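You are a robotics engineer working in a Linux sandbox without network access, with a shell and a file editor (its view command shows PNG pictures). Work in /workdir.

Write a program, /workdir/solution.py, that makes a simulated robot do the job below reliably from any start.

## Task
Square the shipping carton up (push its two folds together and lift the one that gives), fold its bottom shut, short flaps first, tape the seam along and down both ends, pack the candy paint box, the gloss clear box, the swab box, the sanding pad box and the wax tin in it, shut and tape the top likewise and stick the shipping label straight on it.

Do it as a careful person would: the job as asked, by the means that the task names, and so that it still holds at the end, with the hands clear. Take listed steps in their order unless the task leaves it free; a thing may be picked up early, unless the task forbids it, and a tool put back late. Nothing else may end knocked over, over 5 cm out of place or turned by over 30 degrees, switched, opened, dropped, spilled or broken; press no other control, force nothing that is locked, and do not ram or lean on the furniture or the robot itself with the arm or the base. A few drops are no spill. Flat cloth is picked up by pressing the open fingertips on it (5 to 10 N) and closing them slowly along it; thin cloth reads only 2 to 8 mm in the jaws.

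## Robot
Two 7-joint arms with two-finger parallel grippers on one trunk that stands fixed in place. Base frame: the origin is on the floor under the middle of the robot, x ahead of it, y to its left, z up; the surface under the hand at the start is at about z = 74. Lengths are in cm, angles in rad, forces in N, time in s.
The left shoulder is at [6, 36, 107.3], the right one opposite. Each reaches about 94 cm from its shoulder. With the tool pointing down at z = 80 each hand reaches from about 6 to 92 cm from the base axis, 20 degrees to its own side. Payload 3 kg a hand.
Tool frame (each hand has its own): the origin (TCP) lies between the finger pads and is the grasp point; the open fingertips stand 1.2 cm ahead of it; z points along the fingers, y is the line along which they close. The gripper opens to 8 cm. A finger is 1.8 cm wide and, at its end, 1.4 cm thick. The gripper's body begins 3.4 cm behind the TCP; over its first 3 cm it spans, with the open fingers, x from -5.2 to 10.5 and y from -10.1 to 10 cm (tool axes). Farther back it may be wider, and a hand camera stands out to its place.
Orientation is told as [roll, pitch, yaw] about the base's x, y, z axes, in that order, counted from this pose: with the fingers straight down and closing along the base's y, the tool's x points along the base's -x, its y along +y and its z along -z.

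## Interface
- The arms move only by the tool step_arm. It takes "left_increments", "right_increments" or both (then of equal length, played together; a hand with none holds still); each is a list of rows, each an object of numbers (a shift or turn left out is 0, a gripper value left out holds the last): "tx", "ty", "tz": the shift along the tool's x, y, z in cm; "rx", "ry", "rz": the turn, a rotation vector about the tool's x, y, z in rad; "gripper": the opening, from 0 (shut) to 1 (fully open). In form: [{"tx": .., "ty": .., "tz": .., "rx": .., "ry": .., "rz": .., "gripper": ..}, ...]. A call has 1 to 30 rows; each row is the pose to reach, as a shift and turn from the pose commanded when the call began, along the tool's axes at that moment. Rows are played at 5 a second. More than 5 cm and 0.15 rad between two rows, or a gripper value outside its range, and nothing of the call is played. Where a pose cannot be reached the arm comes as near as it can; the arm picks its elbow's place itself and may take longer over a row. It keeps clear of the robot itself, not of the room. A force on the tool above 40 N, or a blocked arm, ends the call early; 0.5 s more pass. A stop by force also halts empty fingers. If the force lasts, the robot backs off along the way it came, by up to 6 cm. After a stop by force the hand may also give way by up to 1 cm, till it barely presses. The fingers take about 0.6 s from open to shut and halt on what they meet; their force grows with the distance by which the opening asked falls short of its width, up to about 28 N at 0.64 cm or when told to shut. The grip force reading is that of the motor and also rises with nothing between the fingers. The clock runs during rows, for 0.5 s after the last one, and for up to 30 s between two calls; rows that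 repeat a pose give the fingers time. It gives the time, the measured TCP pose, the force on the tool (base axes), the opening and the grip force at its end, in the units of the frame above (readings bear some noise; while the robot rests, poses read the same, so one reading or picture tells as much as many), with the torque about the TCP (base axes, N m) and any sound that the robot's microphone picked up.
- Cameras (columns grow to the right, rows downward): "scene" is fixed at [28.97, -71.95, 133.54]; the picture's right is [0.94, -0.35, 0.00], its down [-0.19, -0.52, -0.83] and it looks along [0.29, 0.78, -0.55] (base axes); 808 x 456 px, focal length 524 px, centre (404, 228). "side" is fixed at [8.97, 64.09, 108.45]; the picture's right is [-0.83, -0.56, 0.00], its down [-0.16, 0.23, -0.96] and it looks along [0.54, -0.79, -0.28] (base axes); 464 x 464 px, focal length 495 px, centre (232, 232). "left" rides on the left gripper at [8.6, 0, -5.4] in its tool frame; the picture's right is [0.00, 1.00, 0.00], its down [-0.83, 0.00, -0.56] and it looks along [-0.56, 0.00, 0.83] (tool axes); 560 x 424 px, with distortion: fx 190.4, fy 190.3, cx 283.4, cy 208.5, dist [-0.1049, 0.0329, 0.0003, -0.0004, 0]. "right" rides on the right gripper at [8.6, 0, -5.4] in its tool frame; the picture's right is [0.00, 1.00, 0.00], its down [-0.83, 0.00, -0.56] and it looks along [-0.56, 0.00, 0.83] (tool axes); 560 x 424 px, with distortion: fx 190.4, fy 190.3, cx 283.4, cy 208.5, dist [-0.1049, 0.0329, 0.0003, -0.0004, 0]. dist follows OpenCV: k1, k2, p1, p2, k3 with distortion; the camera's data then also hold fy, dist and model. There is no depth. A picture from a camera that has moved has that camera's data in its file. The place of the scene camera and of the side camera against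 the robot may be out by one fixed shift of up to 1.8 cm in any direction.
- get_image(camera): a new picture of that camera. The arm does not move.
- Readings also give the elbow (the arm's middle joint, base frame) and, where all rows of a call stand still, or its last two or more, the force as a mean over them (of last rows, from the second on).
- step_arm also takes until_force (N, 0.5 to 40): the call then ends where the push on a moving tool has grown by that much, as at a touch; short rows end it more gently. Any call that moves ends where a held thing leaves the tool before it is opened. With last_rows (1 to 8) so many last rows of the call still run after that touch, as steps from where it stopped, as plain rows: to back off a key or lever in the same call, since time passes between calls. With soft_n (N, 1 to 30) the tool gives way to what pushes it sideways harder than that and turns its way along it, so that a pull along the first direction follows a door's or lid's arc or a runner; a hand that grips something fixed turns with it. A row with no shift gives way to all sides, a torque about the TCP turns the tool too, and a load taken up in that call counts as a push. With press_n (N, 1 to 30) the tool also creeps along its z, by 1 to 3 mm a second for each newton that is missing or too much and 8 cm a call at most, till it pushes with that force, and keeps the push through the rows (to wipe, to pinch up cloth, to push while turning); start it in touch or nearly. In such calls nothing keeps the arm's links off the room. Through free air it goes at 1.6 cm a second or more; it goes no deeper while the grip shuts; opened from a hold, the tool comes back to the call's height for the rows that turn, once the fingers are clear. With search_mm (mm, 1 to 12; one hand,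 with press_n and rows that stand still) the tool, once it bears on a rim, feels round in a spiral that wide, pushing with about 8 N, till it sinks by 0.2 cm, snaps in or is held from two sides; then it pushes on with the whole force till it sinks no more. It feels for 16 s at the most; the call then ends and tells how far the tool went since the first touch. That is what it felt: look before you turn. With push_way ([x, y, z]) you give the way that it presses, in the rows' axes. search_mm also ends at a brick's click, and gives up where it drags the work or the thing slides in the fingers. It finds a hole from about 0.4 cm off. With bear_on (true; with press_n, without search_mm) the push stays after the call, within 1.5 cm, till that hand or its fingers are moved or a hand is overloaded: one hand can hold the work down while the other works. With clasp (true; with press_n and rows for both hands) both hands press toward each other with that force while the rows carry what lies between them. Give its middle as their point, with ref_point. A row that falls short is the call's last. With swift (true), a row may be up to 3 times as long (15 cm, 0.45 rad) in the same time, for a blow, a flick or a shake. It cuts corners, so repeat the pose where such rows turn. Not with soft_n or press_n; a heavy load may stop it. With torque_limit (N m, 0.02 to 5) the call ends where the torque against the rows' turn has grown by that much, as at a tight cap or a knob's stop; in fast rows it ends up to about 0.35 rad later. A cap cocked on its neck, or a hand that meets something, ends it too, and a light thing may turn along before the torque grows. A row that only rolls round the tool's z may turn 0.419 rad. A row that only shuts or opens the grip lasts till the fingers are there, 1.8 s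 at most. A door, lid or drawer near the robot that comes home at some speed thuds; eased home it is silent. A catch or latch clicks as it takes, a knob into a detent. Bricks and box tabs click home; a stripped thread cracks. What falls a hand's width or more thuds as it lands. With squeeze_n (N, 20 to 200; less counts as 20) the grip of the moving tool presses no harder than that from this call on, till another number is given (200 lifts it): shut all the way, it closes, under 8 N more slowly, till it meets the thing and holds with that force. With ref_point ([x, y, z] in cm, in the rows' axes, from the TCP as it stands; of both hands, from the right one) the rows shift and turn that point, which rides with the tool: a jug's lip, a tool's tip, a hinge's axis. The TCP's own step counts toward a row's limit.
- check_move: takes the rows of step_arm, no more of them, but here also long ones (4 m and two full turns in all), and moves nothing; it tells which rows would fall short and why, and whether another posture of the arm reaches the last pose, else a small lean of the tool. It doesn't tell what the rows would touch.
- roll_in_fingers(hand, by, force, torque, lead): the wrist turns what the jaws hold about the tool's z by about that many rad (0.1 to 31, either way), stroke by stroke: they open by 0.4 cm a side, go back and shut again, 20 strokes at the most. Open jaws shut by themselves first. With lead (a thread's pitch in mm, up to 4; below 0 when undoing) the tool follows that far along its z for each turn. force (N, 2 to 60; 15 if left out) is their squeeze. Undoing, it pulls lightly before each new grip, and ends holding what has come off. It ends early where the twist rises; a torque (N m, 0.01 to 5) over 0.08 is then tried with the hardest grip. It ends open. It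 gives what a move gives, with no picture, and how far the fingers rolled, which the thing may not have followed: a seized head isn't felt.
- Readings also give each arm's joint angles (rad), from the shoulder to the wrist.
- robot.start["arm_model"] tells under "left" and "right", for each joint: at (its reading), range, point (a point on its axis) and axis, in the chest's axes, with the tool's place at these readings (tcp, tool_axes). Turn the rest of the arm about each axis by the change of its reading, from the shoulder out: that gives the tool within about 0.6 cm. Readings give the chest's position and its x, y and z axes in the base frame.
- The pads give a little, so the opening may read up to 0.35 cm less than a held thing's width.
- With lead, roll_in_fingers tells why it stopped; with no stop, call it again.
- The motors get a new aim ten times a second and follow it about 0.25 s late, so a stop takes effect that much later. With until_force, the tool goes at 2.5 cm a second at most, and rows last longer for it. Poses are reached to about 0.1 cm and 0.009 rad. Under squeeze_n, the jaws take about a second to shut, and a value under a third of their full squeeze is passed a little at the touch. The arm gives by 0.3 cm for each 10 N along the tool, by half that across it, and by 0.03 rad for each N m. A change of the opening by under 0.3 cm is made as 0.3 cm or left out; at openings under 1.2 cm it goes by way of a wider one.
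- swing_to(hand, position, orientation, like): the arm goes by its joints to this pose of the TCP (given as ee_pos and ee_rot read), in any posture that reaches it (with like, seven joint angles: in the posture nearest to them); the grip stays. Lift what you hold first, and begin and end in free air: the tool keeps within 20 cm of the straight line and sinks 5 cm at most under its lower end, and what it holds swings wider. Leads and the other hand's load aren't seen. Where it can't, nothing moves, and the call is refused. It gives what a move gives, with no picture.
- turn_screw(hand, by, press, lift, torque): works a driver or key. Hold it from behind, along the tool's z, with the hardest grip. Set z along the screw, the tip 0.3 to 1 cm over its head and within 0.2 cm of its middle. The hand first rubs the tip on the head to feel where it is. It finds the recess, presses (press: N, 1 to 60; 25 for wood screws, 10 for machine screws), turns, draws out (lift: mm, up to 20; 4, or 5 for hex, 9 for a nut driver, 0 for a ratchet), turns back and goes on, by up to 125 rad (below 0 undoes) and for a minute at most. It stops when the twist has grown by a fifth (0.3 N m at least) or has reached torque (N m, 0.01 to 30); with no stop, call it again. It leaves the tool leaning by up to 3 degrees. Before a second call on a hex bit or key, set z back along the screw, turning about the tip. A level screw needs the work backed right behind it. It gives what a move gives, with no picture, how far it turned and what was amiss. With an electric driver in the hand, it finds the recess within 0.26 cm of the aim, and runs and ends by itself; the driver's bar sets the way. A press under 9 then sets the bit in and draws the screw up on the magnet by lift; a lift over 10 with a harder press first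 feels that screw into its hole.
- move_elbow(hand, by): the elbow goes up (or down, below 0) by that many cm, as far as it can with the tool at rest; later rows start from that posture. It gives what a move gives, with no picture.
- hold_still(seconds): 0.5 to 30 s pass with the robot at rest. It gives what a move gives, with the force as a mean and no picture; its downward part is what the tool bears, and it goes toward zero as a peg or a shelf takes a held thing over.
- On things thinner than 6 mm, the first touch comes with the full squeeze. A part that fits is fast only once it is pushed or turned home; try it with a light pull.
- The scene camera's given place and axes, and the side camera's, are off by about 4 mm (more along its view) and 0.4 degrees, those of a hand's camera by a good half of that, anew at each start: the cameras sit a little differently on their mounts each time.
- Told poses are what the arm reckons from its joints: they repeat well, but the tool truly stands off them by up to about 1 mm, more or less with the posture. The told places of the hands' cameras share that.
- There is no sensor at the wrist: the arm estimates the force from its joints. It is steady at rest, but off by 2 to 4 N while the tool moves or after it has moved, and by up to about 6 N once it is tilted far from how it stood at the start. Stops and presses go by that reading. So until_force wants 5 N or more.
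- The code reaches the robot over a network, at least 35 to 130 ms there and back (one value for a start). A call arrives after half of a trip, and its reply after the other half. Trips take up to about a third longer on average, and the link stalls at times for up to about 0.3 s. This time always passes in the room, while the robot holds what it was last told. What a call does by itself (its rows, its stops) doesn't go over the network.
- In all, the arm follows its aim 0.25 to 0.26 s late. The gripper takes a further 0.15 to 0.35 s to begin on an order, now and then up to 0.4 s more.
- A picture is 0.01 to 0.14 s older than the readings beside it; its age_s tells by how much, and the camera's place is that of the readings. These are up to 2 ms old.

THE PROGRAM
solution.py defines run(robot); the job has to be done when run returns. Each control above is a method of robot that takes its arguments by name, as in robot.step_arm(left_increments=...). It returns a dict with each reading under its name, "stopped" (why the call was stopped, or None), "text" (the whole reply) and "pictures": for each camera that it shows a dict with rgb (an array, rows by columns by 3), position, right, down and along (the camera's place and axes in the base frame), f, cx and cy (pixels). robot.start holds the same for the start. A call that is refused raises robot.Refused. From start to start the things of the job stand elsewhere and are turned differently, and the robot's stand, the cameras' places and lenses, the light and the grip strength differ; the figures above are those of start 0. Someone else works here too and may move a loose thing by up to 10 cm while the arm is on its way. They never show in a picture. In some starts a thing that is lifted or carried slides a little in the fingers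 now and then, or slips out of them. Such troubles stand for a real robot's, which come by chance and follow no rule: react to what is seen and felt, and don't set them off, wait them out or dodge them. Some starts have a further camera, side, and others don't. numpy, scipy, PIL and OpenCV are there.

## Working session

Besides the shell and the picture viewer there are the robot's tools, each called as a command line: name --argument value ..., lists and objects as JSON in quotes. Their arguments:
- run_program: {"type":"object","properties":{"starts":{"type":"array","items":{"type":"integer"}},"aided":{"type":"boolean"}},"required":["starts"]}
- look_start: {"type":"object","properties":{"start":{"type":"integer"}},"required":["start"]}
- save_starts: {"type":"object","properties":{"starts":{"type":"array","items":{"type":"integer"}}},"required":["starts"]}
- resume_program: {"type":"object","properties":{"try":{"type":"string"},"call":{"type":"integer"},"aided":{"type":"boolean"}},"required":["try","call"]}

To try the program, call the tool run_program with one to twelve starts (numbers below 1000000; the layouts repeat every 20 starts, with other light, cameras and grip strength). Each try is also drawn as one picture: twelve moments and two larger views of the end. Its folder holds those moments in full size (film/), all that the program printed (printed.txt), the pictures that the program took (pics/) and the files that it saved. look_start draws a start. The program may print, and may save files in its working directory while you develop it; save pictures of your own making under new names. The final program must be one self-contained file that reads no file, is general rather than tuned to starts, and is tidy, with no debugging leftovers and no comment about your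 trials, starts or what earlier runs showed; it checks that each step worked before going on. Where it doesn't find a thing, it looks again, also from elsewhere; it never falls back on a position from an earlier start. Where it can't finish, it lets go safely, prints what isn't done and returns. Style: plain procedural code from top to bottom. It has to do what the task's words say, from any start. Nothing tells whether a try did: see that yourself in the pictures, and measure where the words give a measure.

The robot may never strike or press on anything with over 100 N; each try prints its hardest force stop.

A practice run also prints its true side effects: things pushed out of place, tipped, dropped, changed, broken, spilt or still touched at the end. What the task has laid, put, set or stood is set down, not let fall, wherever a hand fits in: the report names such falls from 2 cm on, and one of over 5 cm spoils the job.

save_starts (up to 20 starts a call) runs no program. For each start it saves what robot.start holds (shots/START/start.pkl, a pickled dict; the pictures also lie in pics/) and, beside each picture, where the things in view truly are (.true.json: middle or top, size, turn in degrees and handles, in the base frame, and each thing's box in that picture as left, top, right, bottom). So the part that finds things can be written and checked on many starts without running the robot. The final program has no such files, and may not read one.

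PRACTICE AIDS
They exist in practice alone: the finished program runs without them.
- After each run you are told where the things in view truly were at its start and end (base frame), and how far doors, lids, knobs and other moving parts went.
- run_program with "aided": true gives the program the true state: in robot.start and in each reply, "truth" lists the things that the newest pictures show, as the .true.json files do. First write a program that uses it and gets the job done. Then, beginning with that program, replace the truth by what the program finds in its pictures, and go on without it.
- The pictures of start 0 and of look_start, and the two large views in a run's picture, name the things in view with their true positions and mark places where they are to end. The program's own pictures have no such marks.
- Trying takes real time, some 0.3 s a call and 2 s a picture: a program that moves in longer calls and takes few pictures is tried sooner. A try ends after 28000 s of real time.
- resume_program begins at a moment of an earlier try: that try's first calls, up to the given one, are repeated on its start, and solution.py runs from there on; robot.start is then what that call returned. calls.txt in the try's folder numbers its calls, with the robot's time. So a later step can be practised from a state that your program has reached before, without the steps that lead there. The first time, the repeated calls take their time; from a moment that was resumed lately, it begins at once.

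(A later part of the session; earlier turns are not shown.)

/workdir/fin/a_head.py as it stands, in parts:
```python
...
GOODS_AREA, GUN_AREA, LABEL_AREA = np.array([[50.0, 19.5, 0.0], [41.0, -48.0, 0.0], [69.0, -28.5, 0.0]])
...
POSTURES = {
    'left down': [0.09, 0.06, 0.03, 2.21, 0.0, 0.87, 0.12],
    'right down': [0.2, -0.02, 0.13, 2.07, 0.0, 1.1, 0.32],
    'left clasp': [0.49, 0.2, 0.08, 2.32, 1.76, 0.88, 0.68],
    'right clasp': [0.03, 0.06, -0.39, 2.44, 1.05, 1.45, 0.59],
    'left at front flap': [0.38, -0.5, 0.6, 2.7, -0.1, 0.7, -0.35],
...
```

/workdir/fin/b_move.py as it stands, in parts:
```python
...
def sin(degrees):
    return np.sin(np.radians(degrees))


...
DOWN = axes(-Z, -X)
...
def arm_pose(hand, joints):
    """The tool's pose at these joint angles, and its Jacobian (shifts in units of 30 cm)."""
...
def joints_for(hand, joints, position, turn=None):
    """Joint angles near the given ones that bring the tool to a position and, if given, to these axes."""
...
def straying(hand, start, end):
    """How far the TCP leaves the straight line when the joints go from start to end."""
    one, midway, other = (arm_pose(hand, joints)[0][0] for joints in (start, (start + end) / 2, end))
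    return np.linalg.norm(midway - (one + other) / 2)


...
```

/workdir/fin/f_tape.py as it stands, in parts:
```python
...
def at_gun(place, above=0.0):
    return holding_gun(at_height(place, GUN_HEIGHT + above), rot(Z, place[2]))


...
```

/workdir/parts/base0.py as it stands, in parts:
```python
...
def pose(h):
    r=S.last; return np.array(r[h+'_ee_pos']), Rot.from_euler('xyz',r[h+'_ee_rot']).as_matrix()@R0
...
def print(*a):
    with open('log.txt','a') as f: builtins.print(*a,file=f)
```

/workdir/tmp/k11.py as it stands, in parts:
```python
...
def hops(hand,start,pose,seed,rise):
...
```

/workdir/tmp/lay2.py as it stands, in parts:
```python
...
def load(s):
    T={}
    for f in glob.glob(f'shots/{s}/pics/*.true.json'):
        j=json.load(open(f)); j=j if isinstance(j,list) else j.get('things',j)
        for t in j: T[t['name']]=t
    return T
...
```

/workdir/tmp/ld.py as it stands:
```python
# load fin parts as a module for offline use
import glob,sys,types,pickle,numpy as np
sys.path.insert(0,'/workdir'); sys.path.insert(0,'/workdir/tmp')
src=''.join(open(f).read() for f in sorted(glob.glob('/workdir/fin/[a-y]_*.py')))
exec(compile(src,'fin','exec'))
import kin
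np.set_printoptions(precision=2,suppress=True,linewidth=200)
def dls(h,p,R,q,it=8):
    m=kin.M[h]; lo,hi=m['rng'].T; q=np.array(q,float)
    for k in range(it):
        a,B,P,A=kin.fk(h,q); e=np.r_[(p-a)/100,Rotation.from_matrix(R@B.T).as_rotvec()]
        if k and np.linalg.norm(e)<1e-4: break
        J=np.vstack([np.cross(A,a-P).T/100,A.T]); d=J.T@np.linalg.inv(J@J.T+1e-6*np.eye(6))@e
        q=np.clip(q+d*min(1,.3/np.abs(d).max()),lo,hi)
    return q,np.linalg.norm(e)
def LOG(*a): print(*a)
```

```bash
cd /workdir; ./sum.py 4
```

```text
== 063_start0
[square carton up 0.0] !! refused right 0.9 [-0.49,-0.59,0.87,2.73,0.38,0.87,0.81]
[turn carton over 460.4] EXC turn_over < attempt Trouble('the carton does not stand on its bottom')
[turn carton over 538.4] EXC turn_over < attempt Trouble('the carton does not stand on its bottom')
[turn carton over 617.0] EXC turn_over < attempt Trouble('the carton does not stand on its bottom')
[turn carton over 692.8] EXC turn_over < attempt Trouble('the carton does not stand on its bottom')
  ## end 770.6
  > Not done: turn the carton over; pack the candy paint box; pack the gloss clear box; pack the swab bo
== 063_start1
[tape bottom 275.0] hub [0.0,-0.03] 1.0 2.18 [-0.5,0.0,-0.0]
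  hub [0.0,-0.03] 0.99 2.18 [-0.5,0.1,-0.0]
  hub [-0.16,0.22] 0.84 2.18 [-0.5,0.1,-0.0]
  roll [-0.1,-13.1,-0.7] 5.9 [1.0,-4.0,-8.0]  [-0.6,0.1,-0.0] q2:0.38
  roll [-0.0,-2.8,0.7] 3.6 [1.0,-3.0,4.0]  [-0.6,0.0,0.0] q4:0.39
  roll [-0.0,0.7,0.7] 3.6 [2.0,-3.0,4.0]  [-0.6,0.0,-0.0] q4:0.46
  roll [-0.1,4.1,0.7] 3.6 [3.0,-3.0,2.0]  [-0.6,0.0,-0.1] q7:0.56
  roll [-0.0,11.2,0.7] 3.6 [1.0,-3.0,-1.0]  [-0.6,0.1,0.0] q3:0.78
  roll [-0.2,13.1,-4.7] 4.2 [2.0,4.0,-1.0]  [-0.6,0.0,-0.0] q3:0.58
  roll [0.1,13.7,-4.8] 1.4 [2.0,2.0,-5.0] snap [-0.6,0.0,-0.0] q7:0.66
  tape shows [0.09,0.14,0.17,0.19,0.19,0.19,0.19,0.44,0.12] [0.25,0.26,0.31,0.41,0.52,0.6,0.69,0.69,-0.01]
  EXC tape_seam < attempt Trouble('the tape does not cover the seam and both ends')
[tape bottom 466.8] hub [0.03,0.0] 0.98 2.18 [-0.5,0.1,0.0]
  !! refused right 0.9 [-2.12,0.61,1.48,2.64,-1.93,-0.08,-1.21]
  !! stopped in row 18 (right hand): the force on the tool changed by as much as was asked; the commanded pose now lies on the row's line,as far along as the tool got []
  tape shows [0.08,0.14,0.17,0.18,0.19,0.19,0.21,0.46,0.12] [0.25,0.24,0.3,0.41,0.48,0.57,0.65,0.67,0.0]
  EXC tape_seam < attempt Trouble('the tape does not cover the seam and both ends')
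[tape bottom 647.8] hub [-0.03,-0.03] 1.0 2.18 [-0.5,-0.0,0.0]
  hub [-0.06,0.0] 0.98 2.18 [-0.5,0.1,0.1]
  hub [-1.19,-4.94] 0.17 2.38 [10.5,4.3,1.1]
  EXC swing < travel < put_gun_back < tape_seam  ended early: stopped (right hand): the held thing left the tool; the commanded pose is now the measured one')
[tape bottom 714.3] v55 the tape gun gun [53.9,-53.3,-54.4] q .17 err [-9.7,12.1,-25.4]
  v56 the tape gun gun [54.0,-53.3,-55.1] q .15 err [-9.6,12.1,-26.1]
  v57 the tape gun gun [53.4,-53.3,-52.5] q .14 err [-10.2,12.1,-23.5]
  v58 the tape gun gun [54.1,-53.1,-56.9] q .15 err [-9.5,12.3,-27.9]
  EXC find < find_gun < take_gun < tape_seam Trouble('the tape gun was not found')
  ## end 780.6
  > Not done: tape the bottom; turn the carton over; pack the candy paint box; pack the gloss clear box;
== 063_start2
[stand it on its top flaps 134.7] v10 the carton 0 [50.9,-10.5,8.6] q .49 .32 .26 err [-0.1,-0.7,-1.1] [87.4] bB=0 fB=0 lB=0 rB=0 rT=-0
  v12 the carton standing [50.9,-10.5,8.6] q .26 .49 err [-0.1,-0.7,-1.1] [87.4] bB=0 fB=0 lB=0 rB=0 rT=-0
[fold bottom shut 191.3] v14 the carton none [51.0,-10.5,8.6] q .49 .44 .32 err [-0.1,-0.7,-1.1] [87.4] bB=0 fB=0 lB=0 rB=0 rT=-0
[pack candy paint box 516.1] v44 dy paint box packed [53.9,-7.7,9.1] q .68 err [0.3,-0.7,-0.9]
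[pack gloss clear box 562.8] !! stopped in row 11 (left hand): the arm was blocked (forearm on something outside); the commanded pose is now the measured one []
[pack swab box 611.6] !! stopped in row 9 (left hand): the force on the tool changed by as much as was asked; the commanded pose now lies on the row's line,as far along as the tool got []
[tape top 811.8] hover [-0.53,1.56,-3.67] 0.67
  EXC swing < travel < put_gun_back < tape_seam  ended early: stopped (right hand): the held thing left the tool; the commanded pose is now the measured one')
  heard thud
[tape top 886.2] !! refused right 0.9 [-0.52,-0.88,1.03,2.74,-0.92,0.9,-0.8]
  !! refused right 0.9 [-0.39,-0.74,0.86,2.63,-0.69,1.0,-0.83]
  !! refused right 0.8 [-0.41,-0.76,0.88,2.64,-0.71,0.99,-0.83]
  !! refused right 0.65 [-0.43,-0.78,0.91,2.66,-0.75,0.98,-0.82]
  !! refused right 0.5 [-0.45,-0.8,0.93,2.68,-0.8,0.96,-0.82]
  !! refused right 0.3 [-0.48,-0.83,0.97,2.71,-0.85,0.94,-0.81]
  !! None ['right hand out of reach,approached as far as the arm can: row 1 (row 1: the arm would meet the other arm; short by 0.7 cm and 0.14 rad)']
  EXC follow < move < swing < travel Trouble('a move ended early: out of reach')
[tape top 911.3] !! refused left 0.9 [0.38,-0.17,0.37,2.08,0.06,1.22,-0.13]
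  !! refused left 0.8 [0.39,-0.17,0.37,2.07,0.06,1.22,-0.13]
  !! refused left 0.65 [0.39,-0.17,0.37,2.06,0.06,1.24,-0.13]
  !! refused left 0.5 [0.39,-0.17,0.36,2.05,0.06,1.25,-0.13]
  !! refused left 0.3 [0.4,-0.17,0.36,2.03,0.06,1.27,-0.13]
  !! None ['left hand out of reach,approached as far as the arm can: row 1 (row 1: the arm would meet the other arm; short by 3.2 cm and 0.0 rad)']
  EXC follow < move < swing < travel Trouble('a move ended early: out of reach')
[tape top 915.9] !! refused left 0.9 [0.38,-0.17,0.37,2.07,0.06,1.22,-0.13]
  !! refused left 0.8 [0.39,-0.17,0.37,2.06,0.06,1.24,-0.13]
  !! refused left 0.65 [0.39,-0.17,0.37,2.03,0.06,1.27,-0.13]
  !! refused left 0.5 [0.39,-0.17,0.36,2.01,0.06,1.3,-0.13]
  !! refused left 0.3 [0.4,-0.17,0.36,1.97,0.06,1.33,-0.13]
  !! None ['left hand out of reach,approached as far as the arm can: row 1 (row 1: the arm would meet the other arm; short by 2.1 cm and 0.0 rad)']
  EXC follow < move < swing < travel Trouble('a move ended early: out of reach')
  ## end 920.6
  > Not done: tape the top; stick the label on.
== 063_start4
[stand it on its top flaps 138.3] v10 the carton 0 [51.1,-10.7,10.5] q .50 .29 .23 err [-0.0,-0.7,0.0] [84.4] bB=0 fB=0 lB=0 lT=0 rB=0
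  v12 the carton standing [51.1,-10.7,10.5] q .23 .50 err [-0.0,-0.7,0.0] [84.4] bB=0 fB=0 lB=0 lT=0 rB=0
[fold bottom shut 196.9] v14 the carton none [51.1,-10.7,10.6] q .50 .44 .29 err [-0.0,-0.7,0.2] [84.4] bB=0 fB=0 lB=0 lT=0 rB=0
[tape bottom 278.8] !! stopped in row 18 (right hand): the force on the tool changed by as much as was asked; the commanded pose now lies on the row's line,as far along as the tool got []
  tape shows [0.1,0.13,0.16,0.17,0.17,-0.02,-0.02,0.47,0.1] [0.3,0.39,0.43,0.47,0.52,-0.01,0.01,-0.0,0.33]
  EXC tape_seam < attempt Trouble('the tape does not cover the seam and both ends')
[tape bottom 467.4] !! stopped in row 18 (right hand): the force on the tool changed by as much as was asked; the commanded pose now lies on the row's line,as far along as the tool got []
  tape shows [0.09,0.12,0.15,0.17,0.17,-0.02,-0.02,0.49,0.09] [0.28,0.37,0.41,0.46,0.51,-0.01,-0.0,-0.01,0.3]
  EXC tape_seam < attempt Trouble('the tape does not cover the seam and both ends')
[tape bottom 650.4] tape shows [0.09,0.12,0.14,0.17,0.17,0.18,-0.02,0.48,0.09] [0.28,0.35,0.4,0.44,0.5,0.56,-0.0,0.0,0.28]
  EXC tape_seam < attempt Trouble('the tape does not cover the seam and both ends')
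[turn carton over 1005.9] EXC turn_over < attempt Trouble('the carton does not stand on its bottom')
[turn carton over 1082.8] EXC turn_over < attempt Trouble('the carton does not stand on its bottom')
[turn carton over 1157.6] EXC turn_over < attempt Trouble('the carton does not stand on its bottom')
[turn carton over 1232.8] EXC turn_over < attempt Trouble('the carton does not stand on its bottom')
  ## end 1315.5
  > Not done: turn the carton over; pack the candy paint box; pack the gloss clear box; pack the swab bo
```

```bash
cd /workdir; cat > lg.sh <<'E'
#!/bin/bash
# lg.sh run from-regex to-regex
sed 's/, /,/g' /workdir/runs/$1/log.txt | sed -n "/$2/,/$3/p" | grep -Ev "${X:-^$}" | cut -c1-${W:-170} | head -${N:-40}
E
chmod +x lg.sh; X='^hold|match' ./lg.sh 063_start2 'pack the gloss' 'pack the sanding'; ./lg.sh 063_start2 'tape the top 811' 'tape the top 886'; echo; N=18 ./lg.sh 063_start4 'tape the bottom 278' 'tape the bottom 467'; ls runs/063_start2/film
```

```text
## pack the gloss clear box 562.8 call  
 v46 the carton none [50.9,-10.3,8.9] q .42 .39 .31 err [-0.1,-0.4,-0.3] [88.4] bT=1 fT=1 lT=0 rB=90 rT=-0
 v47 ss clear box good [59.2,23.3,-11.6] q .67 err [0.3,-0.5,-0.6]
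 v48 ss clear box near [58.8,24.0,-11.6] q .91 err [-0.1,0.2,-0.6]
!! stopped in row 11 (left hand): the arm was blocked (forearm on something outside); the commanded pose is now the measured one []
set L[0.6,-0.5,-2.5] R[-0.8,0.1,0.2]
 v50 ss clear box packed [49.5,-12.3,7.6] q .72 err [-0.4,0.4,-1.4]
## pack the swab box 611.6 call  
 v52 the carton none [50.7,-10.9,6.8] q .41 .40 .31 err [-0.1,-0.6,-0.8] [90.4] bT=-1 fT=-1 lT=0 rB=90 rT=-0
 v53 the swab box good [40.0,17.0,-12.1] q .72 err [0.2,-0.4,-1.1]
 v54 the swab box near [39.8,16.9,-11.7] q .80 err [0.0,-0.5,-0.7]
!! stopped in row 9 (left hand): the force on the tool changed by as much as was asked; the commanded pose now lies on the row's line,as far along as the tool got []
set L[-0.8,0.1,2.3] R[-0.2,2.3,0.5]
 v56 swab box packed [55.0,-10.1,7.3] q .56 err [0.2,-0.4,-0.7]
## pack the sanding pad box 652.1 call  
## tape the top 811.8 call  
 v78 the carton all [50.5,-11.4,6.2] q .23 .26 .41 err [-0.1,-0.6,-0.4] [90.4] bT=51 fT=49 lT=88 rB=90 rT=88
 v79 the tape gun gun [38.7,-47.3,2.4] q .72 err [0.4,0.1,0.4]
 v80 the tape gun near [38.6,-47.3,2.3] q .78 err [0.3,0.1,0.3]
hub [-0.56,0.34] 0.96 2.19 [-0.3,0.1,0.0]
hub [-0.56,0.34] 0.99 2.19 [-0.3,0.1,0.1]
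 hover [-0.53,1.56,-3.67] 0.67
EXC swing:raise Trouble('a swing ended early: ' + state.last < travel:swing(hand,pose,end) < put_gun_back:travel('right',at_gun(rest,14),'at gun',rise=8 < tape_seam:put_g
    882.2 left [48.02,36.02,106.04] [0.03,-0.37,-0.02,2.49,-0.01,1.03,0.01] w8.0 right [44.45,-46.61,94.42] [-2.42,0.12,1.72,2.67,-1.88,-0.38,-1.71] w0.0 L[-0.5,0.4,0.6] 
## tape the top 886.2 call  thud

## tape the bottom 278.8 call  
 v22 the carton all [51.5,-10.4,9.8] q .30 .33 .46 err [-0.1,-0.1,-0.4] [89.3] bB=49 fB=47 lB=89 rB=88 rT=-0
 v23 the tape gun gun [39.9,-47.4,6.0] q .74 err [0.1,0.1,-0.0]
 v24 the tape gun near [39.8,-47.6,6.1] q .89 err [0.0,-0.1,0.1]
hub [0.09,0.12] 1.0 2.19 [0.1,0.1,-0.0]
hub [0.06,0.16] 0.99 2.19 [0.1,0.0,0.0]
 hover [0.09,-0.59,0.36] 0.65
hub [0.03,0.5] 0.94 2.19 [0.1,-0.0,-0.0]
 roll [-0.0,-13.9,-0.9] 5.9 [-1.0,-6.0,-4.0]  [0.0,0.0,-0.0] q2:0.39
 roll [-0.1,-2.7,1.3] 6.3 [-1.0,-2.0,6.0]  [0.1,0.0,-0.0] q4:0.39
 roll [-0.1,0.7,1.3] 6.3 [-1.0,-2.0,10.0]  [0.0,0.0,-0.1] q4:0.47
 roll [-0.0,4.1,1.3] 6.3 [-1.0,-1.0,3.0]  [0.0,0.0,-0.0] q7:0.56
 roll [-0.1,7.8,1.3] 6.3 [-0.0,-1.0,-2.0]  [0.0,-0.0,-0.0] q7:0.68
 roll [-0.1,11.3,1.2] 6.3 [-0.0,0.0,1.0]  [0.1,-0.0,-0.0] q3:0.77
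 roll [-0.0,13.2,-4.7] 6.0 [0.0,6.0,-0.0] snap [0.1,0.1,0.0] q3:0.57
 roll [-0.0,13.5,-4.7] 4.5 [0.0,4.0,-2.0] snap [0.1,0.1,-0.0] q7:0.67
!! stopped in row 18 (right hand): the force on the tool changed by as much as was asked; the commanded pose now lies on the row's line,as far along as the tool got []
 v29 the tape gun gun [40.2,-47.6,6.1] q .75 err [0.2,0.0,0.1]
00_0s.png
01_37s.png
02_89s.png
03_118s.png
04_175s.png
05_220s.png
06_308s.png
07_380s.png
08_529s.png
09_655s.png
10_854s.png
11_921s.png
```

```bash
cd /workdir; ls runs/063_start4/*.pkl | sed -n '29,34p' | xargs -n1 basename | tr '\n' ' '; ls runs/063_start1/*.pkl | sed -n '31,38p' | xargs -n1 basename | tr '\n' ' '; cat > pk.py <<'E'
#!/usr/bin/env python3
# pk.py x0 y0 x1 y1 zoom run:n ...
import pickle,glob,cv2,sys,numpy as np
x0,y0,x1,y1=map(int,sys.argv[1:5]); z=float(sys.argv[5]); ims=[]
for a in sys.argv[6:]:
    r,n=a.split(':'); f=glob.glob(f'/workdir/runs/{r}*/v{int(n):03d}_*.pkl')[0]
    i=cv2.resize(pickle.load(open(f,'rb'))['pic']['rgb'][y0:y1,x0:x1],None,fx=z,fy=z,interpolation=cv2.INTER_CUBIC).copy()
    cv2.putText(i,a,(4,14),0,.5,(255,255,0),1); ims.append(i)
per=max(1,1400//ims[0].shape[1])
while len(ims)%per and len(ims)>per: ims.append(0*ims[0])
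cv2.imwrite('/workdir/tmp/o.png',np.vstack([np.hstack(ims[k:k+per]) for k in range(0,len(ims),per)])[:,:,::-1])
E
chmod +x pk.py; grep -n "the carton" runs/063_start1/log.txt | sed -n '12,14p' | cut -c1-40;  ./pk.py 160 60 400 290 1.45 063_start4:31 063_start4:32 063_start1:35 063_start1:36
```

```text
v029_tapebotto_right.pkl v030_tapebotto_right.pkl v031_tapebotto_left.pkl v032_tapebotto_right.pkl v033_tapebotto_left.pkl v034_tapebotto_right.pkl v031_tapebotto_left.pkl v032_tapebotto_right.pkl v033_tapebotto_left.pkl v034_tapebotto_right.pkl v035_tapebotto_right.pkl v036_tapebotto_right.pkl v037_tapebotto_right.pkl v038_tapebotto_right.pkl 39: v32 the carton all [51.1,-10.0,9.8] 
44: v34 the carton all [51.1,-10.0,9.9] 
65: v44 the carton all [51.3,-10.2,10.2]
```

View /workdir/tmp/o.png

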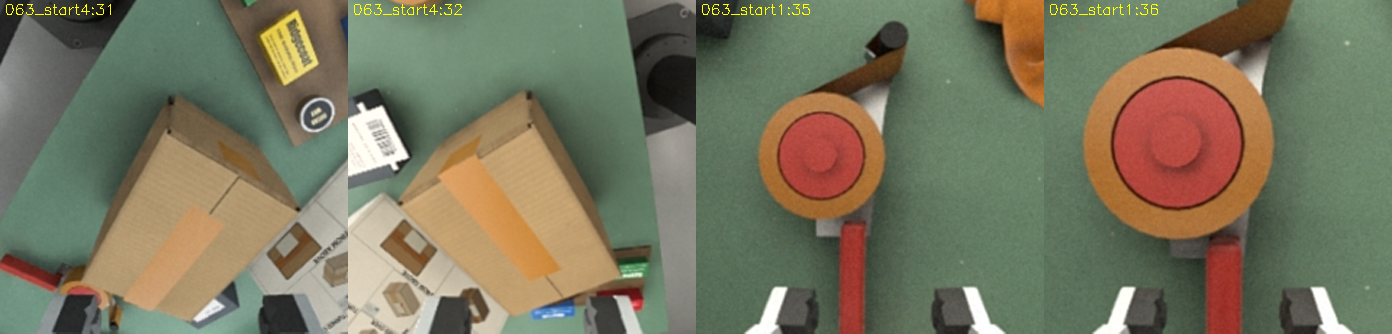

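```bash
cd /workdir; ./pk.py 160 60 400 290 1.45 063_start1:31 063_start1:32 063_start1:43 063_start1:44; N=22 ./lg.sh 063_start1 'tape the bottom 466' 'tape the bottom 647' | grep -E 'roll|hub|!!'; N=40 ./lg.sh 063_start0 'tape the bottom' 'turn the' | grep -E 'roll|hub|!!|shows';  N=40 ./lg.sh 063_start2 'tape the bottom' 'turn the' | grep -E 'roll|hub|!!|shows'
```

```text
!! refused right 1 [-2.34,0.59,1.59,2.74,-1.8,-0.33,-1.61]
hub [0.0,0.06] 1.0 2.18 [-0.4,-0.0,-0.0]
hub [0.03,0.0] 0.98 2.18 [-0.5,0.1,0.0]
!! refused right 1 [-2.13,0.63,1.48,2.63,-1.93,-0.1,-1.13]
!! refused right 0.9 [-2.12,0.61,1.48,2.64,-1.93,-0.08,-1.21]
hub [-0.09,0.31] 0.92 2.18 [-0.4,-0.0,-0.0]
 roll [-0.1,-13.3,-0.6] 8.0 [1.0,-6.0,-7.0]  [-0.5,0.1,0.0] q2:0.40
 roll [0.0,-2.7,0.9] 5.3 [1.0,-4.0,5.0]  [-0.4,0.0,-0.0] q4:0.39
 roll [0.0,0.7,0.8] 5.3 [1.0,-4.0,8.0]  [-0.4,0.1,-0.1] q4:0.46
 roll [-0.1,4.1,0.8] 5.3 [2.0,-2.0,2.0]  [-0.5,0.1,0.0] q7:0.55
 roll [-0.1,7.7,0.8] 5.3 [2.0,-3.0,2.0]  [-0.4,0.0,-0.0] q7:0.66
 roll [-0.1,11.1,0.8] 5.3 [2.0,-5.0,-0.0]  [-0.4,0.0,-0.1] q3:0.78
 roll [-0.0,13.0,-4.8] 4.3 [2.0,3.0,-5.0]  [-0.4,0.1,-0.1] q3:0.58
 roll [-0.1,13.5,-4.8] 2.5 [1.0,2.0,-4.0] snap [-0.4,0.0,-0.1] q7:0.66
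!! stopped in row 18 (right hand): the force on the tool changed by as much as was asked; the commanded pose now lies on the row's line,as far along as the tool got []
hub [0.0,-0.06] 0.99 2.18 [-0.3,-0.0,-0.0]
hub [-0.03,-0.16] 1.0 2.18 [-0.4,-0.0,0.0]
hub [-0.09,0.28] 0.82 2.18 [-0.3,0.0,-0.1]
 roll [-0.0,-13.2,-0.8] 6.6 [-2.0,-6.0,-5.0]  [-0.3,0.0,-0.1] q2:0.34
 roll [-0.1,-2.6,1.0] 5.8 [-1.0,-2.0,7.0]  [-0.3,0.0,-0.1] q4:0.37
 roll [-0.0,0.8,0.9] 5.8 [-1.0,-1.0,8.0]  [-0.3,0.0,-0.0] q4:0.46
 roll [-0.1,4.1,0.9] 5.8 [-2.0,-1.0,4.0]  [-0.3,0.1,-0.0] q7:0.55
 roll [-0.1,7.8,0.9] 5.8 [-2.0,-0.0,0.0]  [-0.3,-0.0,-0.0] q7:0.66
 roll [-0.1,11.2,0.9] 5.8 [-2.0,-1.0,0.0]  [-0.3,0.1,-0.1] q3:0.80
 roll [-0.0,13.2,-4.6] 7.3 [-1.0,7.0,-1.0]  [-0.3,0.0,-0.1] q3:0.59
 roll [-0.0,13.7,-4.7] 5.8 [-1.0,5.0,-2.0] snap [-0.3,0.0,-0.0] q7:0.69
tape shows [0.15,0.18,0.2,0.21,0.22,0.22,0.22,0.46,0.13] [0.26,0.28,0.34,0.44,0.53,0.61,0.68,0.65,0.62]
hub [-0.56,0.34] 0.97 2.19 [-0.4,0.1,0.0]
hub [-0.59,0.31] 0.98 2.19 [-0.4,0.1,0.1]
hub [-0.81,0.53] 0.71 2.19 [-0.4,-0.0,-0.0]
 roll [0.0,-13.0,-0.9] 3.8 [-3.0,-1.0,-9.0]  [-0.4,-0.0,0.0] q2:0.37
 roll [0.0,-2.6,0.8] 2.8 [-1.0,-0.0,3.0]  [-0.4,-0.0,0.1] q4:0.39
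 roll [0.1,0.9,0.8] 2.8 [-1.0,1.0,9.0]  [-0.4,-0.0,-0.0] q4:0.45
 roll [-0.0,4.1,0.8] 2.8 [-2.0,0.0,2.0]  [-0.5,0.0,0.0] q7:0.56
 roll [-0.0,7.6,0.8] 2.8 [-1.0,1.0,1.0]  [-0.5,-0.0,0.0] q7:0.67
 roll [-0.0,11.1,0.8] 2.8 [-3.0,2.0,2.0]  [-0.5,0.0,0.0] q3:0.80
 roll [-0.0,13.4,-4.6] 11.1 [-2.0,11.0,-4.0]  [-0.5,0.1,0.0] q3:0.60
 roll [0.1,14.0,-4.8] 8.3 [-2.0,7.0,-6.0] snap [-0.4,0.1,-0.0] q7:0.66
tape shows [0.19,0.22,0.26,0.28,0.3,0.32,0.3,0.47,0.21] [0.33,0.41,0.47,0.52,0.57,0.63,0.68,0.57,0.44]
```

View /workdir/tmp/o.png

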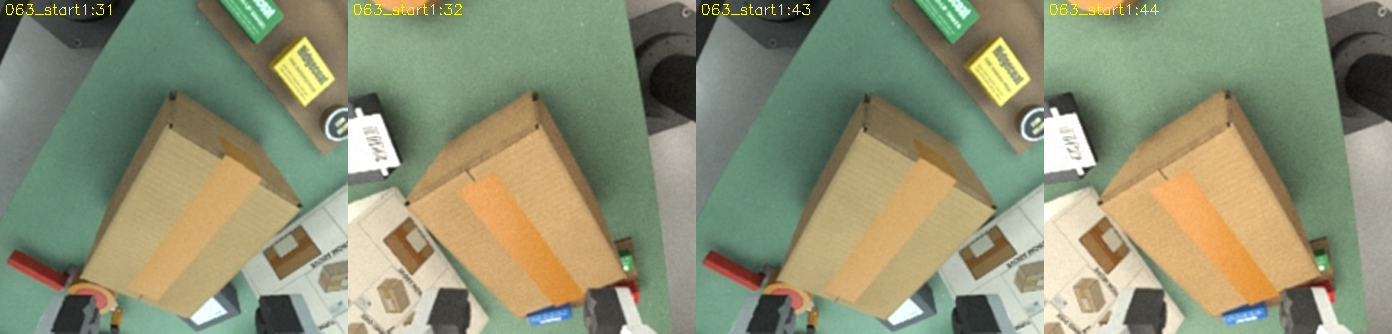

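```bash
cd /workdir; cat > calls.sh <<'E'
#!/bin/bash
awk -v a=$2 -v b=$3 '$2>=a && $2<=b {k=($4=="step_arm"?"S":$4=="swing_to"?"W":$4=="get_image"?"I":"H"); if(n++%8==0) printf "\n#%s@%s:",$1,$2; printf " %s%.1f",k,$2-p} {p=$2} END{print ""}' /workdir/runs/$1/calls.txt
E
chmod +x calls.sh; ./calls.sh 063_start2 805 887; ./calls.sh 063_start1 647 715; ./calls.sh 063_start1 270 330;  ./calls.sh 063_start4 275 335; N=12 ./lg.sh 063_start1 'tape the bottom 647' 'tape the bottom 714' | tail -8; ls runs/063_start1/film | tr '\n' ' '; ./pk.py 0 0 560 424 .62 063_start2:82 063_start2:83 063_start1:50 063_start1:52
```

```text
#405@806.7: S2.2 W1.9 I0.0 W1.8 W1.4 I0.1 I3.9 I0.1
#413@821.1: W5.2 W1.9 W1.3 W1.3 W1.1 W1.0 W1.1 W1.0
#421@830.9: W1.1 W2.1 W3.5 W1.2 W1.2 I0.1 S2.1 I0.0
#429@845.2: S4.1 S2.4 I0.0 S3.2 I0.0 W1.9 W1.7 W1.7
#437@858.0: W1.9 W1.7 W2.3 W1.7 I0.1 S1.3 S1.0 W2.3
#445@869.9: W1.5 S3.2 W1.9 W1.7 W2.0 W1.7 W1.8 S0.9
#453@883.9: S0.8 S1.0 S1.3

#339@647.1: S1.0 S0.7 W1.0 I0.0 W1.0 I0.1 W6.8 W1.2
#347@659.2: W1.3 W1.1 W1.2 W1.0 W1.1 W1.0 W1.1 W2.1
#355@671.0: W3.2 W1.2 W1.3 I0.0 S2.3 I0.1 S4.2 S2.4
#363@682.6: I0.1 S3.0 I0.1 W2.8 W1.9 W2.0 W2.0 W1.5
#371@697.4: W1.5 I0.1 I0.4 S1.1 S0.7 W1.5 W1.6 S3.1
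#379@707.6: W1.7 W2.0 W1.2 S1.0 S0.7 S1.0 S0.8

#113@271.5: W1.7 I0.1 W1.8 W1.6 I0.1 I5.5 I0.1 W6.2
#121@288.1: W1.2 W1.2 W1.1 W1.2 W1.0 W1.1 W1.0 W1.1
#129@297.9: W2.1 W3.6 W1.3 W1.2 I0.1 S2.1 I0.0 S4.2
#137@312.8: S2.4 I0.1 S3.0 I0.0 W2.6 S1.0 W2.1 W2.6
#145@326.1: W1.9 W1.7 W1.4 I0.1 I0.5

#113@275.5: W1.8 I0.1 W1.7 W1.5 I0.1 I5.0 I0.1 W6.6
#121@291.8: W1.2 W1.3 W1.1 W1.2 W1.0 W1.2 W1.0 W1.0
#129@301.8: W2.2 W3.1 W1.2 W1.3 I0.1 S2.4 I0.1 S4.2
#137@316.6: S2.4 I0.1 S3.0 I0.1 W2.0 W1.7 W1.6 W1.7
#145@328.6: W1.8 W2.3 W1.5 I0.1 I0.5
 v48 the tape gun near [41.7,-45.9,0.0] q .89 err [0.5,-0.0,1.0]
hub [-0.03,-0.03] 1.0 2.18 [-0.5,-0.0,0.0]
hub [-0.06,0.0] 0.98 2.18 [-0.5,0.1,0.1]
 hover [-0.12,-0.12,-0.59] 0.53
hub [-1.19,-4.94] 0.17 2.38 [10.5,4.3,1.1]
EXC swing:raise Trouble('a swing ended early: ' + state.last < travel:swing(hand,arm_pose(hand,joints)[0],joints) < put_gun_back:travel('right',at_gun(rest,14),'at gun',r
    710.8 left [48.0,35.98,106.0] [0.02,-0.37,-0.02,2.5,-0.01,1.02,0.0] w6.05 right [52.44,-44.1,111.41] [-2.23,0.67,1.7,2.5,-1.9,-0.34,0.09] w0.0 L[-1.6,-0.3,1.0] R[0.8,
## tape the bottom 714.3 call  
00_0s.png 01_38s.png 02_76s.png 03_119s.png 04_158s.png 05_199s.png 06_249s.png 07_313s.png 08_386s.png 09_533s.png 10_660s.png 11_781s.png 
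```

View /workdir/tmp/o.png

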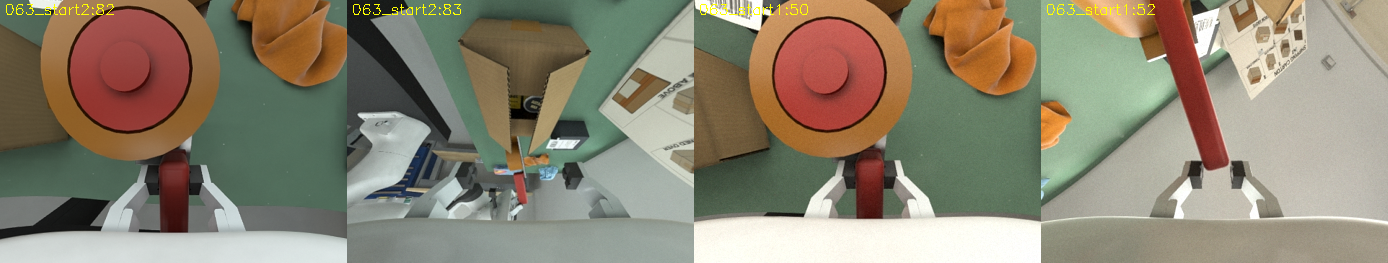

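```bash
cd /workdir; ./calls.sh 063_start4 316 467; grep -c . runs/063_start2/log.txt; grep -h -E "^hold" runs/063_start2/log.txt | tr '\n' ' '
```

```text
#137@316.6: S2.4 I0.1 S3.0 I0.1 W2.0 W1.7 W1.6 W1.7
#145@328.6: W1.8 W2.3 W1.5 I0.1 I0.5 S2.3 S2.2 S0.8
#153@339.3: S1.0 S0.8 S4.0 S0.8 S1.0 S2.2 S0.8 S2.0
#161@351.7: S0.8 S4.8 S1.2 S1.2 S2.8 S1.8 S1.8 S1.8
#169@368.9: S1.8 S0.8 S0.8 S2.2 S0.8 S2.0 S0.8 W1.6
#177@379.5: W1.6 S1.4 S1.6 S3.8 S0.9 S0.9 S3.0 S0.8
#185@394.7: S2.8 S1.0 S0.7 S0.8 S1.4 W1.7 W1.6 W1.6
#193@405.1: W1.6 S5.5 W1.8 W2.0 W1.9 W2.4 S6.7 S2.2
#201@429.4: S1.8 W1.5 I0.1 S2.5 I0.1 S1.7 W1.5 W2.2
#209@440.1: W1.1 W1.6 W1.4 W1.1 W1.0 W1.1 W1.0 W1.1
#217@449.5: W1.1 W1.9 W2.0 S3.3 I0.1 W2.0 I0.1 S5.9
#225@465.6: S0.8 S1.0
151
hold 3.91 hold 3.91 hold 3.91 hold 3.91 hold 3.91 hold 3.91 hold 4.33 hold 4.33 hold 4.35 hold 5.05 hold 5.05 hold 5.05 hold 5.09 hold 5.09 hold 5.09 
```

```bash
cd /workdir; python3 - <<'E'
import pickle,glob,numpy as np
for f in sorted(glob.glob('runs/063_start2/v0[78]*.pkl'))[7:16]:
    d=pickle.load(open(f,'rb')); print(f[-26:-4],d['tool'][0].round(0),[(t['name'][16:],t['centre'],t.get('yaw')) for t in d['truth'] if t['name'] in('shipping carton','shipping carton right wall')],[(t['centre'],t['yaw']) for t in d['truth'] if 'gun' in t['name']])
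E
cat > tmp/k14.py <<'E'
__name__='x'
exec(open('/workdir/tmp/k11.py').read().split('place=np.array')[0])
hops('right',np.array([0.22,-0.42,0.09,2.35,0.04,1.21,-0.91]),at_gun(GUN_AREA,16),POSTURES['right at gun'],8)
E
python3 tmp/k14.py | cut -c1-68
```

```text
art2/v077_tapetop_left [ 42.   0. 113.] [('', [59.2, -9.9, 79.2], -83.0), ('right wall', [52.0, -22.9, 79.2], None)] []
rt2/v078_tapetop_right [ 46. -22. 113.] [('', [59.2, -9.9, 79.2], -83.0), ('right wall', [52.0, -22.9, 79.2], None)] []
rt2/v079_tapetop_right [ 46. -48.  94.] [('', [59.2, -9.9, 79.2], -83.0), ('right wall', [52.0, -22.9, 79.2], None)] [([47.6, -45.3, 76.9], 2.0)]
rt2/v080_tapetop_right [ 44. -47.  86.] [('', [59.2, -9.9, 79.2], -83.0), ('right wall', [52.0, -22.9, 79.2], None)] [([47.6, -45.3, 76.9], 2.0)]
rt2/v081_tapetop_right [ 44. -47.  78.] [('', [59.2, -9.9, 79.2], -83.0), ('right wall', [52.0, -22.9, 79.2], None)] [([47.6, -45.2, 76.9], 2.0)]
rt2/v082_tapetop_right [ 44. -47.  90.] [('', [59.2, -9.9, 79.2], -83.0), ('right wall', [52.0, -22.9, 79.2], None)] [([47.6, -45.1, 88.9], 3.0)]
art2/v083_tapetop_left [ 49.  -1. 100.] [('', [59.1, -8.4, 79.2], -86.0)] [([51.9, -35.4, 88.7], 113.0)]
art2/v084_tapetop_left [ 42.   0. 113.] [('', [59.1, -8.4, 79.2], -86.0), ('right wall', [51.3, -21.1, 79.2], None)] [([46.3, -32.8, 76.9], 9.0)]
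[ 0.22 -0.42  0.09  2.35  0.04  1.21 -0.91] [ 46.17 -22.58 112.99] r
[ 0.03 -0.5   0.3   2.41 -0.12  1.15 -0.99] [ 46.16 -24.89 113.49] r
[-0.16 -0.59  0.5   2.48 -0.29  1.08 -1.07] [ 46.14 -27.2  113.81] r
[-0.33 -0.68  0.69  2.56 -0.46  1.01 -1.14] [ 46.13 -29.51 113.78] r
[-0.48 -0.79  0.86  2.65 -0.63  0.92 -1.22] [ 46.11 -31.82 113.25] r
[-0.61 -0.9   1.    2.74 -0.82  0.81 -1.3 ] [ 46.09 -34.13 112.14] r
[-0.71 -0.94  1.1   2.79 -0.96  0.76 -1.38] [ 46.11 -36.39 110.43] r
[-0.77 -0.93  1.13  2.79 -1.19  0.69 -1.46] [ 47.66 -36.55 109.89] r
[-1.12 -0.85  0.79  2.78 -1.76 -0.33 -1.53] [ 46.05 -41.08 105.01] r
[-2.34  0.59  1.59  2.74 -1.8  -0.33 -1.61] [ 46.03 -43.39 101.52] r
[-2.36  0.33  1.65  2.69 -1.84 -0.33 -1.69] [ 46.02 -45.7   97.7 ] r
[-2.52  0.06  1.88  2.61 -1.95 -0.27 -1.77] [ 46.  -48.   93.7] roll
```

```bash
cd /workdir; cat > tmp/k14.py <<'E'
__name__='x'
exec(open('/workdir/tmp/k11.py').read().split('place=np.array')[0])
def pure(a,b,n=6):
    for s in np.linspace(0,1,n+1):
        q=a+(b-a)*s; p,R=arm_pose('right',q)[0]; print(q,p.round(0),'z',R[:,2].round(1),'cam',(p+R@[10.5,0,-5]).round(0))
    print()
park=np.array([-0.04,-0.35,-0.14,2.47,-0.06,1.02,-0.14]); view=np.array([0.22,-0.42,0.09,2.35,0.04,1.21,-0.91])
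for seed in POSTURES['right at gun'],[-1.94,0.45,1.25,2.63,-1.87,0.0,-2.13],[-2.2,0.75,1.55,2.72,-1.6,0.3,-2.5]:
  print([joints_for('right',seed,*at_gun(p,h)) for p,h in ((GUN_AREA,16),(GUN_AREA,8),(GUN_AREA,0))])
g=joints_for('right',[-2.2,0.75,1.55,2.72,-1.6,0.3,-2.5],*at_gun(GUN_AREA,16))
pure(park,g); pure(view,g)
E
python3 tmp/k14.py; python3 - <<'E'
import json,glob,numpy as np
G=[];S={}
for f in sorted(glob.glob('/workdir/shots/*/pics/*.true.json')):
    d=json.load(open(f)); d=d if isinstance(d,list) else d.get('things',d)
    for t in d:
        if not t['name'].startswith('shipping c'): S.setdefault(t['name'],[]).append(t.get('centre',t.get('middle')))
for k,v in S.items():
    v=np.array([x for x in v if x]); print(k,len(v),v.min(0),v.max(0))
E
```

```text
[array([-2.52,  0.06,  1.88,  2.61, -1.95, -0.27, -1.77]), array([-1.92,  0.67,  1.24,  2.64, -2.14,  0.26, -1.92]), array([-1.79,  0.96,  1.02,  2.56, -2.41,  0.44, -1.86])]
[array([-2.33,  0.09,  1.71,  2.58, -2.07, -0.25, -1.64]), array([-1.94,  0.7 ,  1.25,  2.65, -2.13,  0.28, -1.95]), array([-1.81,  0.99,  1.03,  2.57, -2.4 ,  0.46, -1.89])]
[array([-2.31,  0.71,  1.66,  2.77, -1.61,  0.34, -2.39]), array([-2.  ,  0.8 ,  1.28,  2.67, -2.09,  0.37, -2.05]), array([-1.85,  1.04,  1.05,  2.58, -2.38,  0.5 , -1.96])]
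[-0.04 -0.35 -0.14  2.47 -0.06  1.02 -0.14] [ 48. -44. 106.] z [-0. -0. -1.] cam [ 38. -44. 111.]
[-0.42 -0.17  0.16  2.52 -0.32  0.91 -0.52] [ 46. -51.  98.] z [-0.2 -0.2 -1. ] cam [ 38. -54. 105.]
[-0.8   0.    0.46  2.57 -0.58  0.79 -0.89] [ 43. -54.  89.] z [-0.2 -0.3 -0.9] cam [ 39. -61.  98.]
[-1.18  0.18  0.76  2.62 -0.83  0.68 -1.27] [ 41. -53.  83.] z [-0.2 -0.3 -0.9] cam [ 42. -62.  91.]
[-1.55  0.36  1.06  2.67 -1.09  0.56 -1.64] [ 41. -50.  81.] z [-0.1 -0.2 -1. ] cam [ 47. -58.  87.]
[-1.93  0.54  1.36  2.72 -1.35  0.45 -2.02] [ 44. -48.  85.] z [ 0.2 -0.  -1. ] cam [ 52. -52.  91.]
[-2.31  0.71  1.66  2.77 -1.61  0.34 -2.39] [ 46. -48.  94.] z [ 0.5 -0.  -0.9] cam [ 52. -48. 103.]

[ 0.22 -0.42  0.09  2.35  0.04  1.21 -0.91] [ 46. -23. 113.] z [ 0.  0. -1.] cam [ 42. -32. 118.]
[-0.2  -0.23  0.35  2.42 -0.23  1.06 -1.16] [ 50. -33. 103.] z [-0.1 -0.3 -1. ] cam [ 48. -42. 111.]
[-0.62 -0.04  0.61  2.49 -0.51  0.92 -1.4 ] [ 49. -42.  94.] z [-0.2 -0.4 -0.9] cam [ 52. -50. 102.]
[-1.05  0.15  0.88  2.56 -0.78  0.77 -1.65] [ 46. -47.  86.] z [-0.2 -0.4 -0.9] cam [ 53. -53.  93.]
[-1.47  0.34  1.14  2.63 -1.06  0.63 -1.9 ] [ 44. -47.  83.] z [-0.1 -0.2 -1. ] cam [ 53. -52.  89.]
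[-1.89  0.52  1.4   2.7  -1.33  0.48 -2.15] [ 45. -46.  85.] z [ 0.2 -0.1 -1. ] cam [ 54. -49.  92.]
[-2.31  0.71  1.66  2.77 -1.61  0.34 -2.39] [ 46. -48.  94.] z [ 0.5 -0.  -0.9] cam [ 52. -48. 103.]

candy paint box 160 [38.3 23.3 76.7] [43.2 27.1 76.7]
gloss clear box 160 [54.3 23.3 76.7] [58.9 25.7 76.7]
swab box 160 [37.4 13.1 75.9] [41.2 17.8 75.9]
sanding pad box 160 [48.5 14.1 76.3] [52.5 15.5 76.3]
wax tin 160 [58.6 12.6 76.1] [62.9 16.3 76.1]
shipping label 160 [ 66.9 -29.9  81.5] [ 71.5 -26.8  81.5]
goods board 128 [47.6 18.5 74.4] [51.7 20.  74.4]
label feeder 124 [ 69.5 -30.1  77.7] [ 74.  -27.1  77.7]
red tape gun 76 [ 48.9 -47.6  76.9] [ 51.  -44.3  76.9]
carton leaflet 8 [84.7  3.7 87.3] [84.7  4.  87.3]
```

```bash
cd /workdir; cat > tmp/k15.py <<'E'
__name__='x'
exec(open('/workdir/tmp/k9.py').read())
def plan(hand,start,pose,seed,rise,show=False):
    origin=arm_pose(hand,start)[0][0]
    end=joints_for(hand,seed,*pose)
    for hops in range(1 + int(np.abs(end - start).max() / 0.8), 12):
        stops=[start]
        for k in range(1,hops):
            share=k/hops
            stops.append(joints_for(hand,stops[-1]+(end-stops[-1])/(hops-k+1),origin + (pose[0] - origin) * share + Z * rise * sin(180 * share)))
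        stops.append(end)
        st=max(straying(hand,*p) for p in zip(stops,stops[1:]))
        if st<3: break
    print(hops,'stray %.1f'%st,'max step %.2f'%np.abs(np.diff(stops,axis=0)).max())
    if show:
      for q in stops:
        p,R=arm_pose(hand,q)[0]; print('  ',q,p.round(0),'z',R[:,2].round(1))
    return end
park=np.array([-0.04,-0.35,-0.14,2.47,-0.06,1.02,-0.14]); view=np.array([0.22,-0.42,0.09,2.35,0.04,1.21,-0.91])
PK=(np.array([48.,-44,106]),DOWN)
if len(sys.argv)>1:
 for seed in POSTURES['right at gun'],[-2.2,0.75,1.55,2.72,-1.6,0.3,-2.5],[-1.2,0.4,1.0,2.6,-1.1,0.4,-2.7]:
  g=plan('right',view,at_gun(GUN_AREA,16),seed,8,True)
  plan('right',park,at_gun(GUN_AREA,16),seed,8)
  plan('right',g,PK,POSTURES['right down'],8)
E
python3 tmp/k15.py 1
```

```text
11 stray 9.2 max step 1.31
   [ 0.22 -0.42  0.09  2.35  0.04  1.21 -0.91] [ 46. -23. 113.] z [ 0.  0. -1.]
   [ 0.03 -0.5   0.3   2.41 -0.12  1.15 -0.99] [ 46. -25. 113.] z [ 0.1 -0.2 -1. ]
   [-0.16 -0.58  0.5   2.47 -0.29  1.1  -1.07] [ 46. -27. 114.] z [ 0.2 -0.4 -0.9]
   [-0.33 -0.67  0.69  2.54 -0.45  1.05 -1.14] [ 46. -30. 114.] z [ 0.3 -0.7 -0.7]
   [-0.49 -0.75  0.87  2.61 -0.62  0.99 -1.22] [ 46. -32. 113.] z [ 0.3 -0.8 -0.5]
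   [-0.63 -0.84  1.03  2.68 -0.78  0.94 -1.3 ] [ 46. -34. 112.] z [ 0.4 -0.9 -0.3]
   [-0.75 -0.9   1.16  2.74 -0.96  0.88 -1.38] [ 46. -36. 110.] z [ 0.4 -0.9 -0.1]
   [-0.85 -0.91  1.26  2.79 -1.11  0.84 -1.46] [ 46. -39. 108.] z [ 0.4 -0.9  0. ]
   [-0.96 -0.85  1.34  2.79 -1.18  0.85 -1.53] [ 46. -41. 105.] z [ 0.4 -0.9  0. ]
   [-1.06 -0.76  1.37  2.79 -1.27  0.8  -1.61] [ 46. -43. 102.] z [ 0.4 -0.9 -0.1]
   [-1.2  -0.72  1.09  2.79 -1.75  0.14 -1.69] [ 47. -45.  98.] z [ 0.5 -0.7 -0.5]
   [-2.52  0.06  1.88  2.61 -1.95 -0.27 -1.77] [ 46. -48.  94.] z [ 0.5  0.  -0.9]
11 stray 5.3 max step 1.00
11 stray 20.6 max step 1.53
11 stray 5.9 max step 1.08
   [ 0.22 -0.42  0.09  2.35  0.04  1.21 -0.91] [ 46. -23. 113.] z [ 0.  0. -1.]
   [ 0.04 -0.47  0.27  2.38 -0.09  1.2  -1.04] [ 46. -25. 113.] z [ 0.1 -0.2 -1. ]
   [-0.13 -0.52  0.45  2.41 -0.23  1.19 -1.18] [ 46. -27. 114.] z [ 0.1 -0.4 -0.9]
   [-0.3  -0.56  0.63  2.44 -0.37  1.19 -1.31] [ 46. -30. 114.] z [ 0.2 -0.6 -0.8]
   [-0.45 -0.6   0.8   2.47 -0.5   1.19 -1.45] [ 46. -32. 113.] z [ 0.2 -0.8 -0.6]
   [-0.6  -0.63  0.96  2.51 -0.64  1.2  -1.58] [ 46. -34. 112.] z [ 0.1 -0.9 -0.5]
   [-0.75 -0.64  1.12  2.55 -0.78  1.21 -1.72] [ 46. -36. 110.] z [ 0.1 -1.  -0.3]
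   [-0.89 -0.62  1.27  2.59 -0.92  1.22 -1.85] [ 46. -39. 108.] z [ 0.1 -1.  -0.1]
   [-1.05 -0.56  1.42  2.63 -1.05  1.23 -1.99] [ 46. -41. 105.] z [ 0.2 -1.  -0. ]
   [-1.24 -0.44  1.58  2.64 -1.18  1.28 -2.12] [ 46. -43. 102.] z [ 0.2 -1.  -0. ]
   [-1.68 -0.04  1.91  2.59 -1.28  1.42 -2.26] [ 46. -46.  98.] z [ 0.1 -1.  -0.2]
   [-2.31  0.71  1.66  2.77 -1.61  0.34 -2.39] [ 46. -48.  94.] z [ 0.5 -0.  -0.9]
11 stray 6.0 max step 1.01
11 stray 20.6 max step 1.53
11 stray 10.0 max step 1.13
   [ 0.22 -0.42  0.09  2.35  0.04  1.21 -0.91] [ 46. -23. 113.] z [ 0.  0. -1.]
   [ 0.03 -0.49  0.28  2.39 -0.08  1.17 -1.05] [ 46. -25. 113.] z [ 0.1 -0.2 -1. ]
   [-0.15 -0.55  0.47  2.44 -0.2   1.14 -1.19] [ 46. -27. 114.] z [ 0.2 -0.4 -0.9]
   [-0.33 -0.62  0.64  2.48 -0.32  1.11 -1.33] [ 46. -30. 114.] z [ 0.2 -0.6 -0.8]
   [-0.49 -0.69  0.81  2.53 -0.44  1.08 -1.47] [ 46. -32. 113.] z [ 0.2 -0.7 -0.6]
   [-0.63 -0.75  0.97  2.58 -0.57  1.05 -1.61] [ 46. -34. 112.] z [ 0.2 -0.9 -0.5]
   [-0.76 -0.78  1.11  2.62 -0.69  1.03 -1.75] [ 46. -36. 110.] z [ 0.2 -0.9 -0.3]
   [-0.88 -0.79  1.24  2.67 -0.82  1.   -1.89] [ 46. -39. 108.] z [ 0.2 -1.  -0.2]
   [-0.99 -0.76  1.34  2.7  -0.95  0.97 -2.03] [ 46. -41. 105.] z [ 0.2 -1.  -0.1]
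   [-1.11 -0.67  1.42  2.71 -1.08  0.95 -2.17] [ 46. -43. 102.] z [ 0.2 -1.  -0.1]
   [-1.28 -0.47  1.51  2.69 -1.2   1.01 -2.31] [ 46. -46.  98.] z [ 0.2 -1.  -0.2]
   [-2.41  0.37  1.76  2.79 -1.41  0.02 -2.45] [ 46. -48.  94.] z [ 0.5 -0.  -0.9]
11 stray 10.7 max step 1.17
11 stray 20.6 max step 1.53
```

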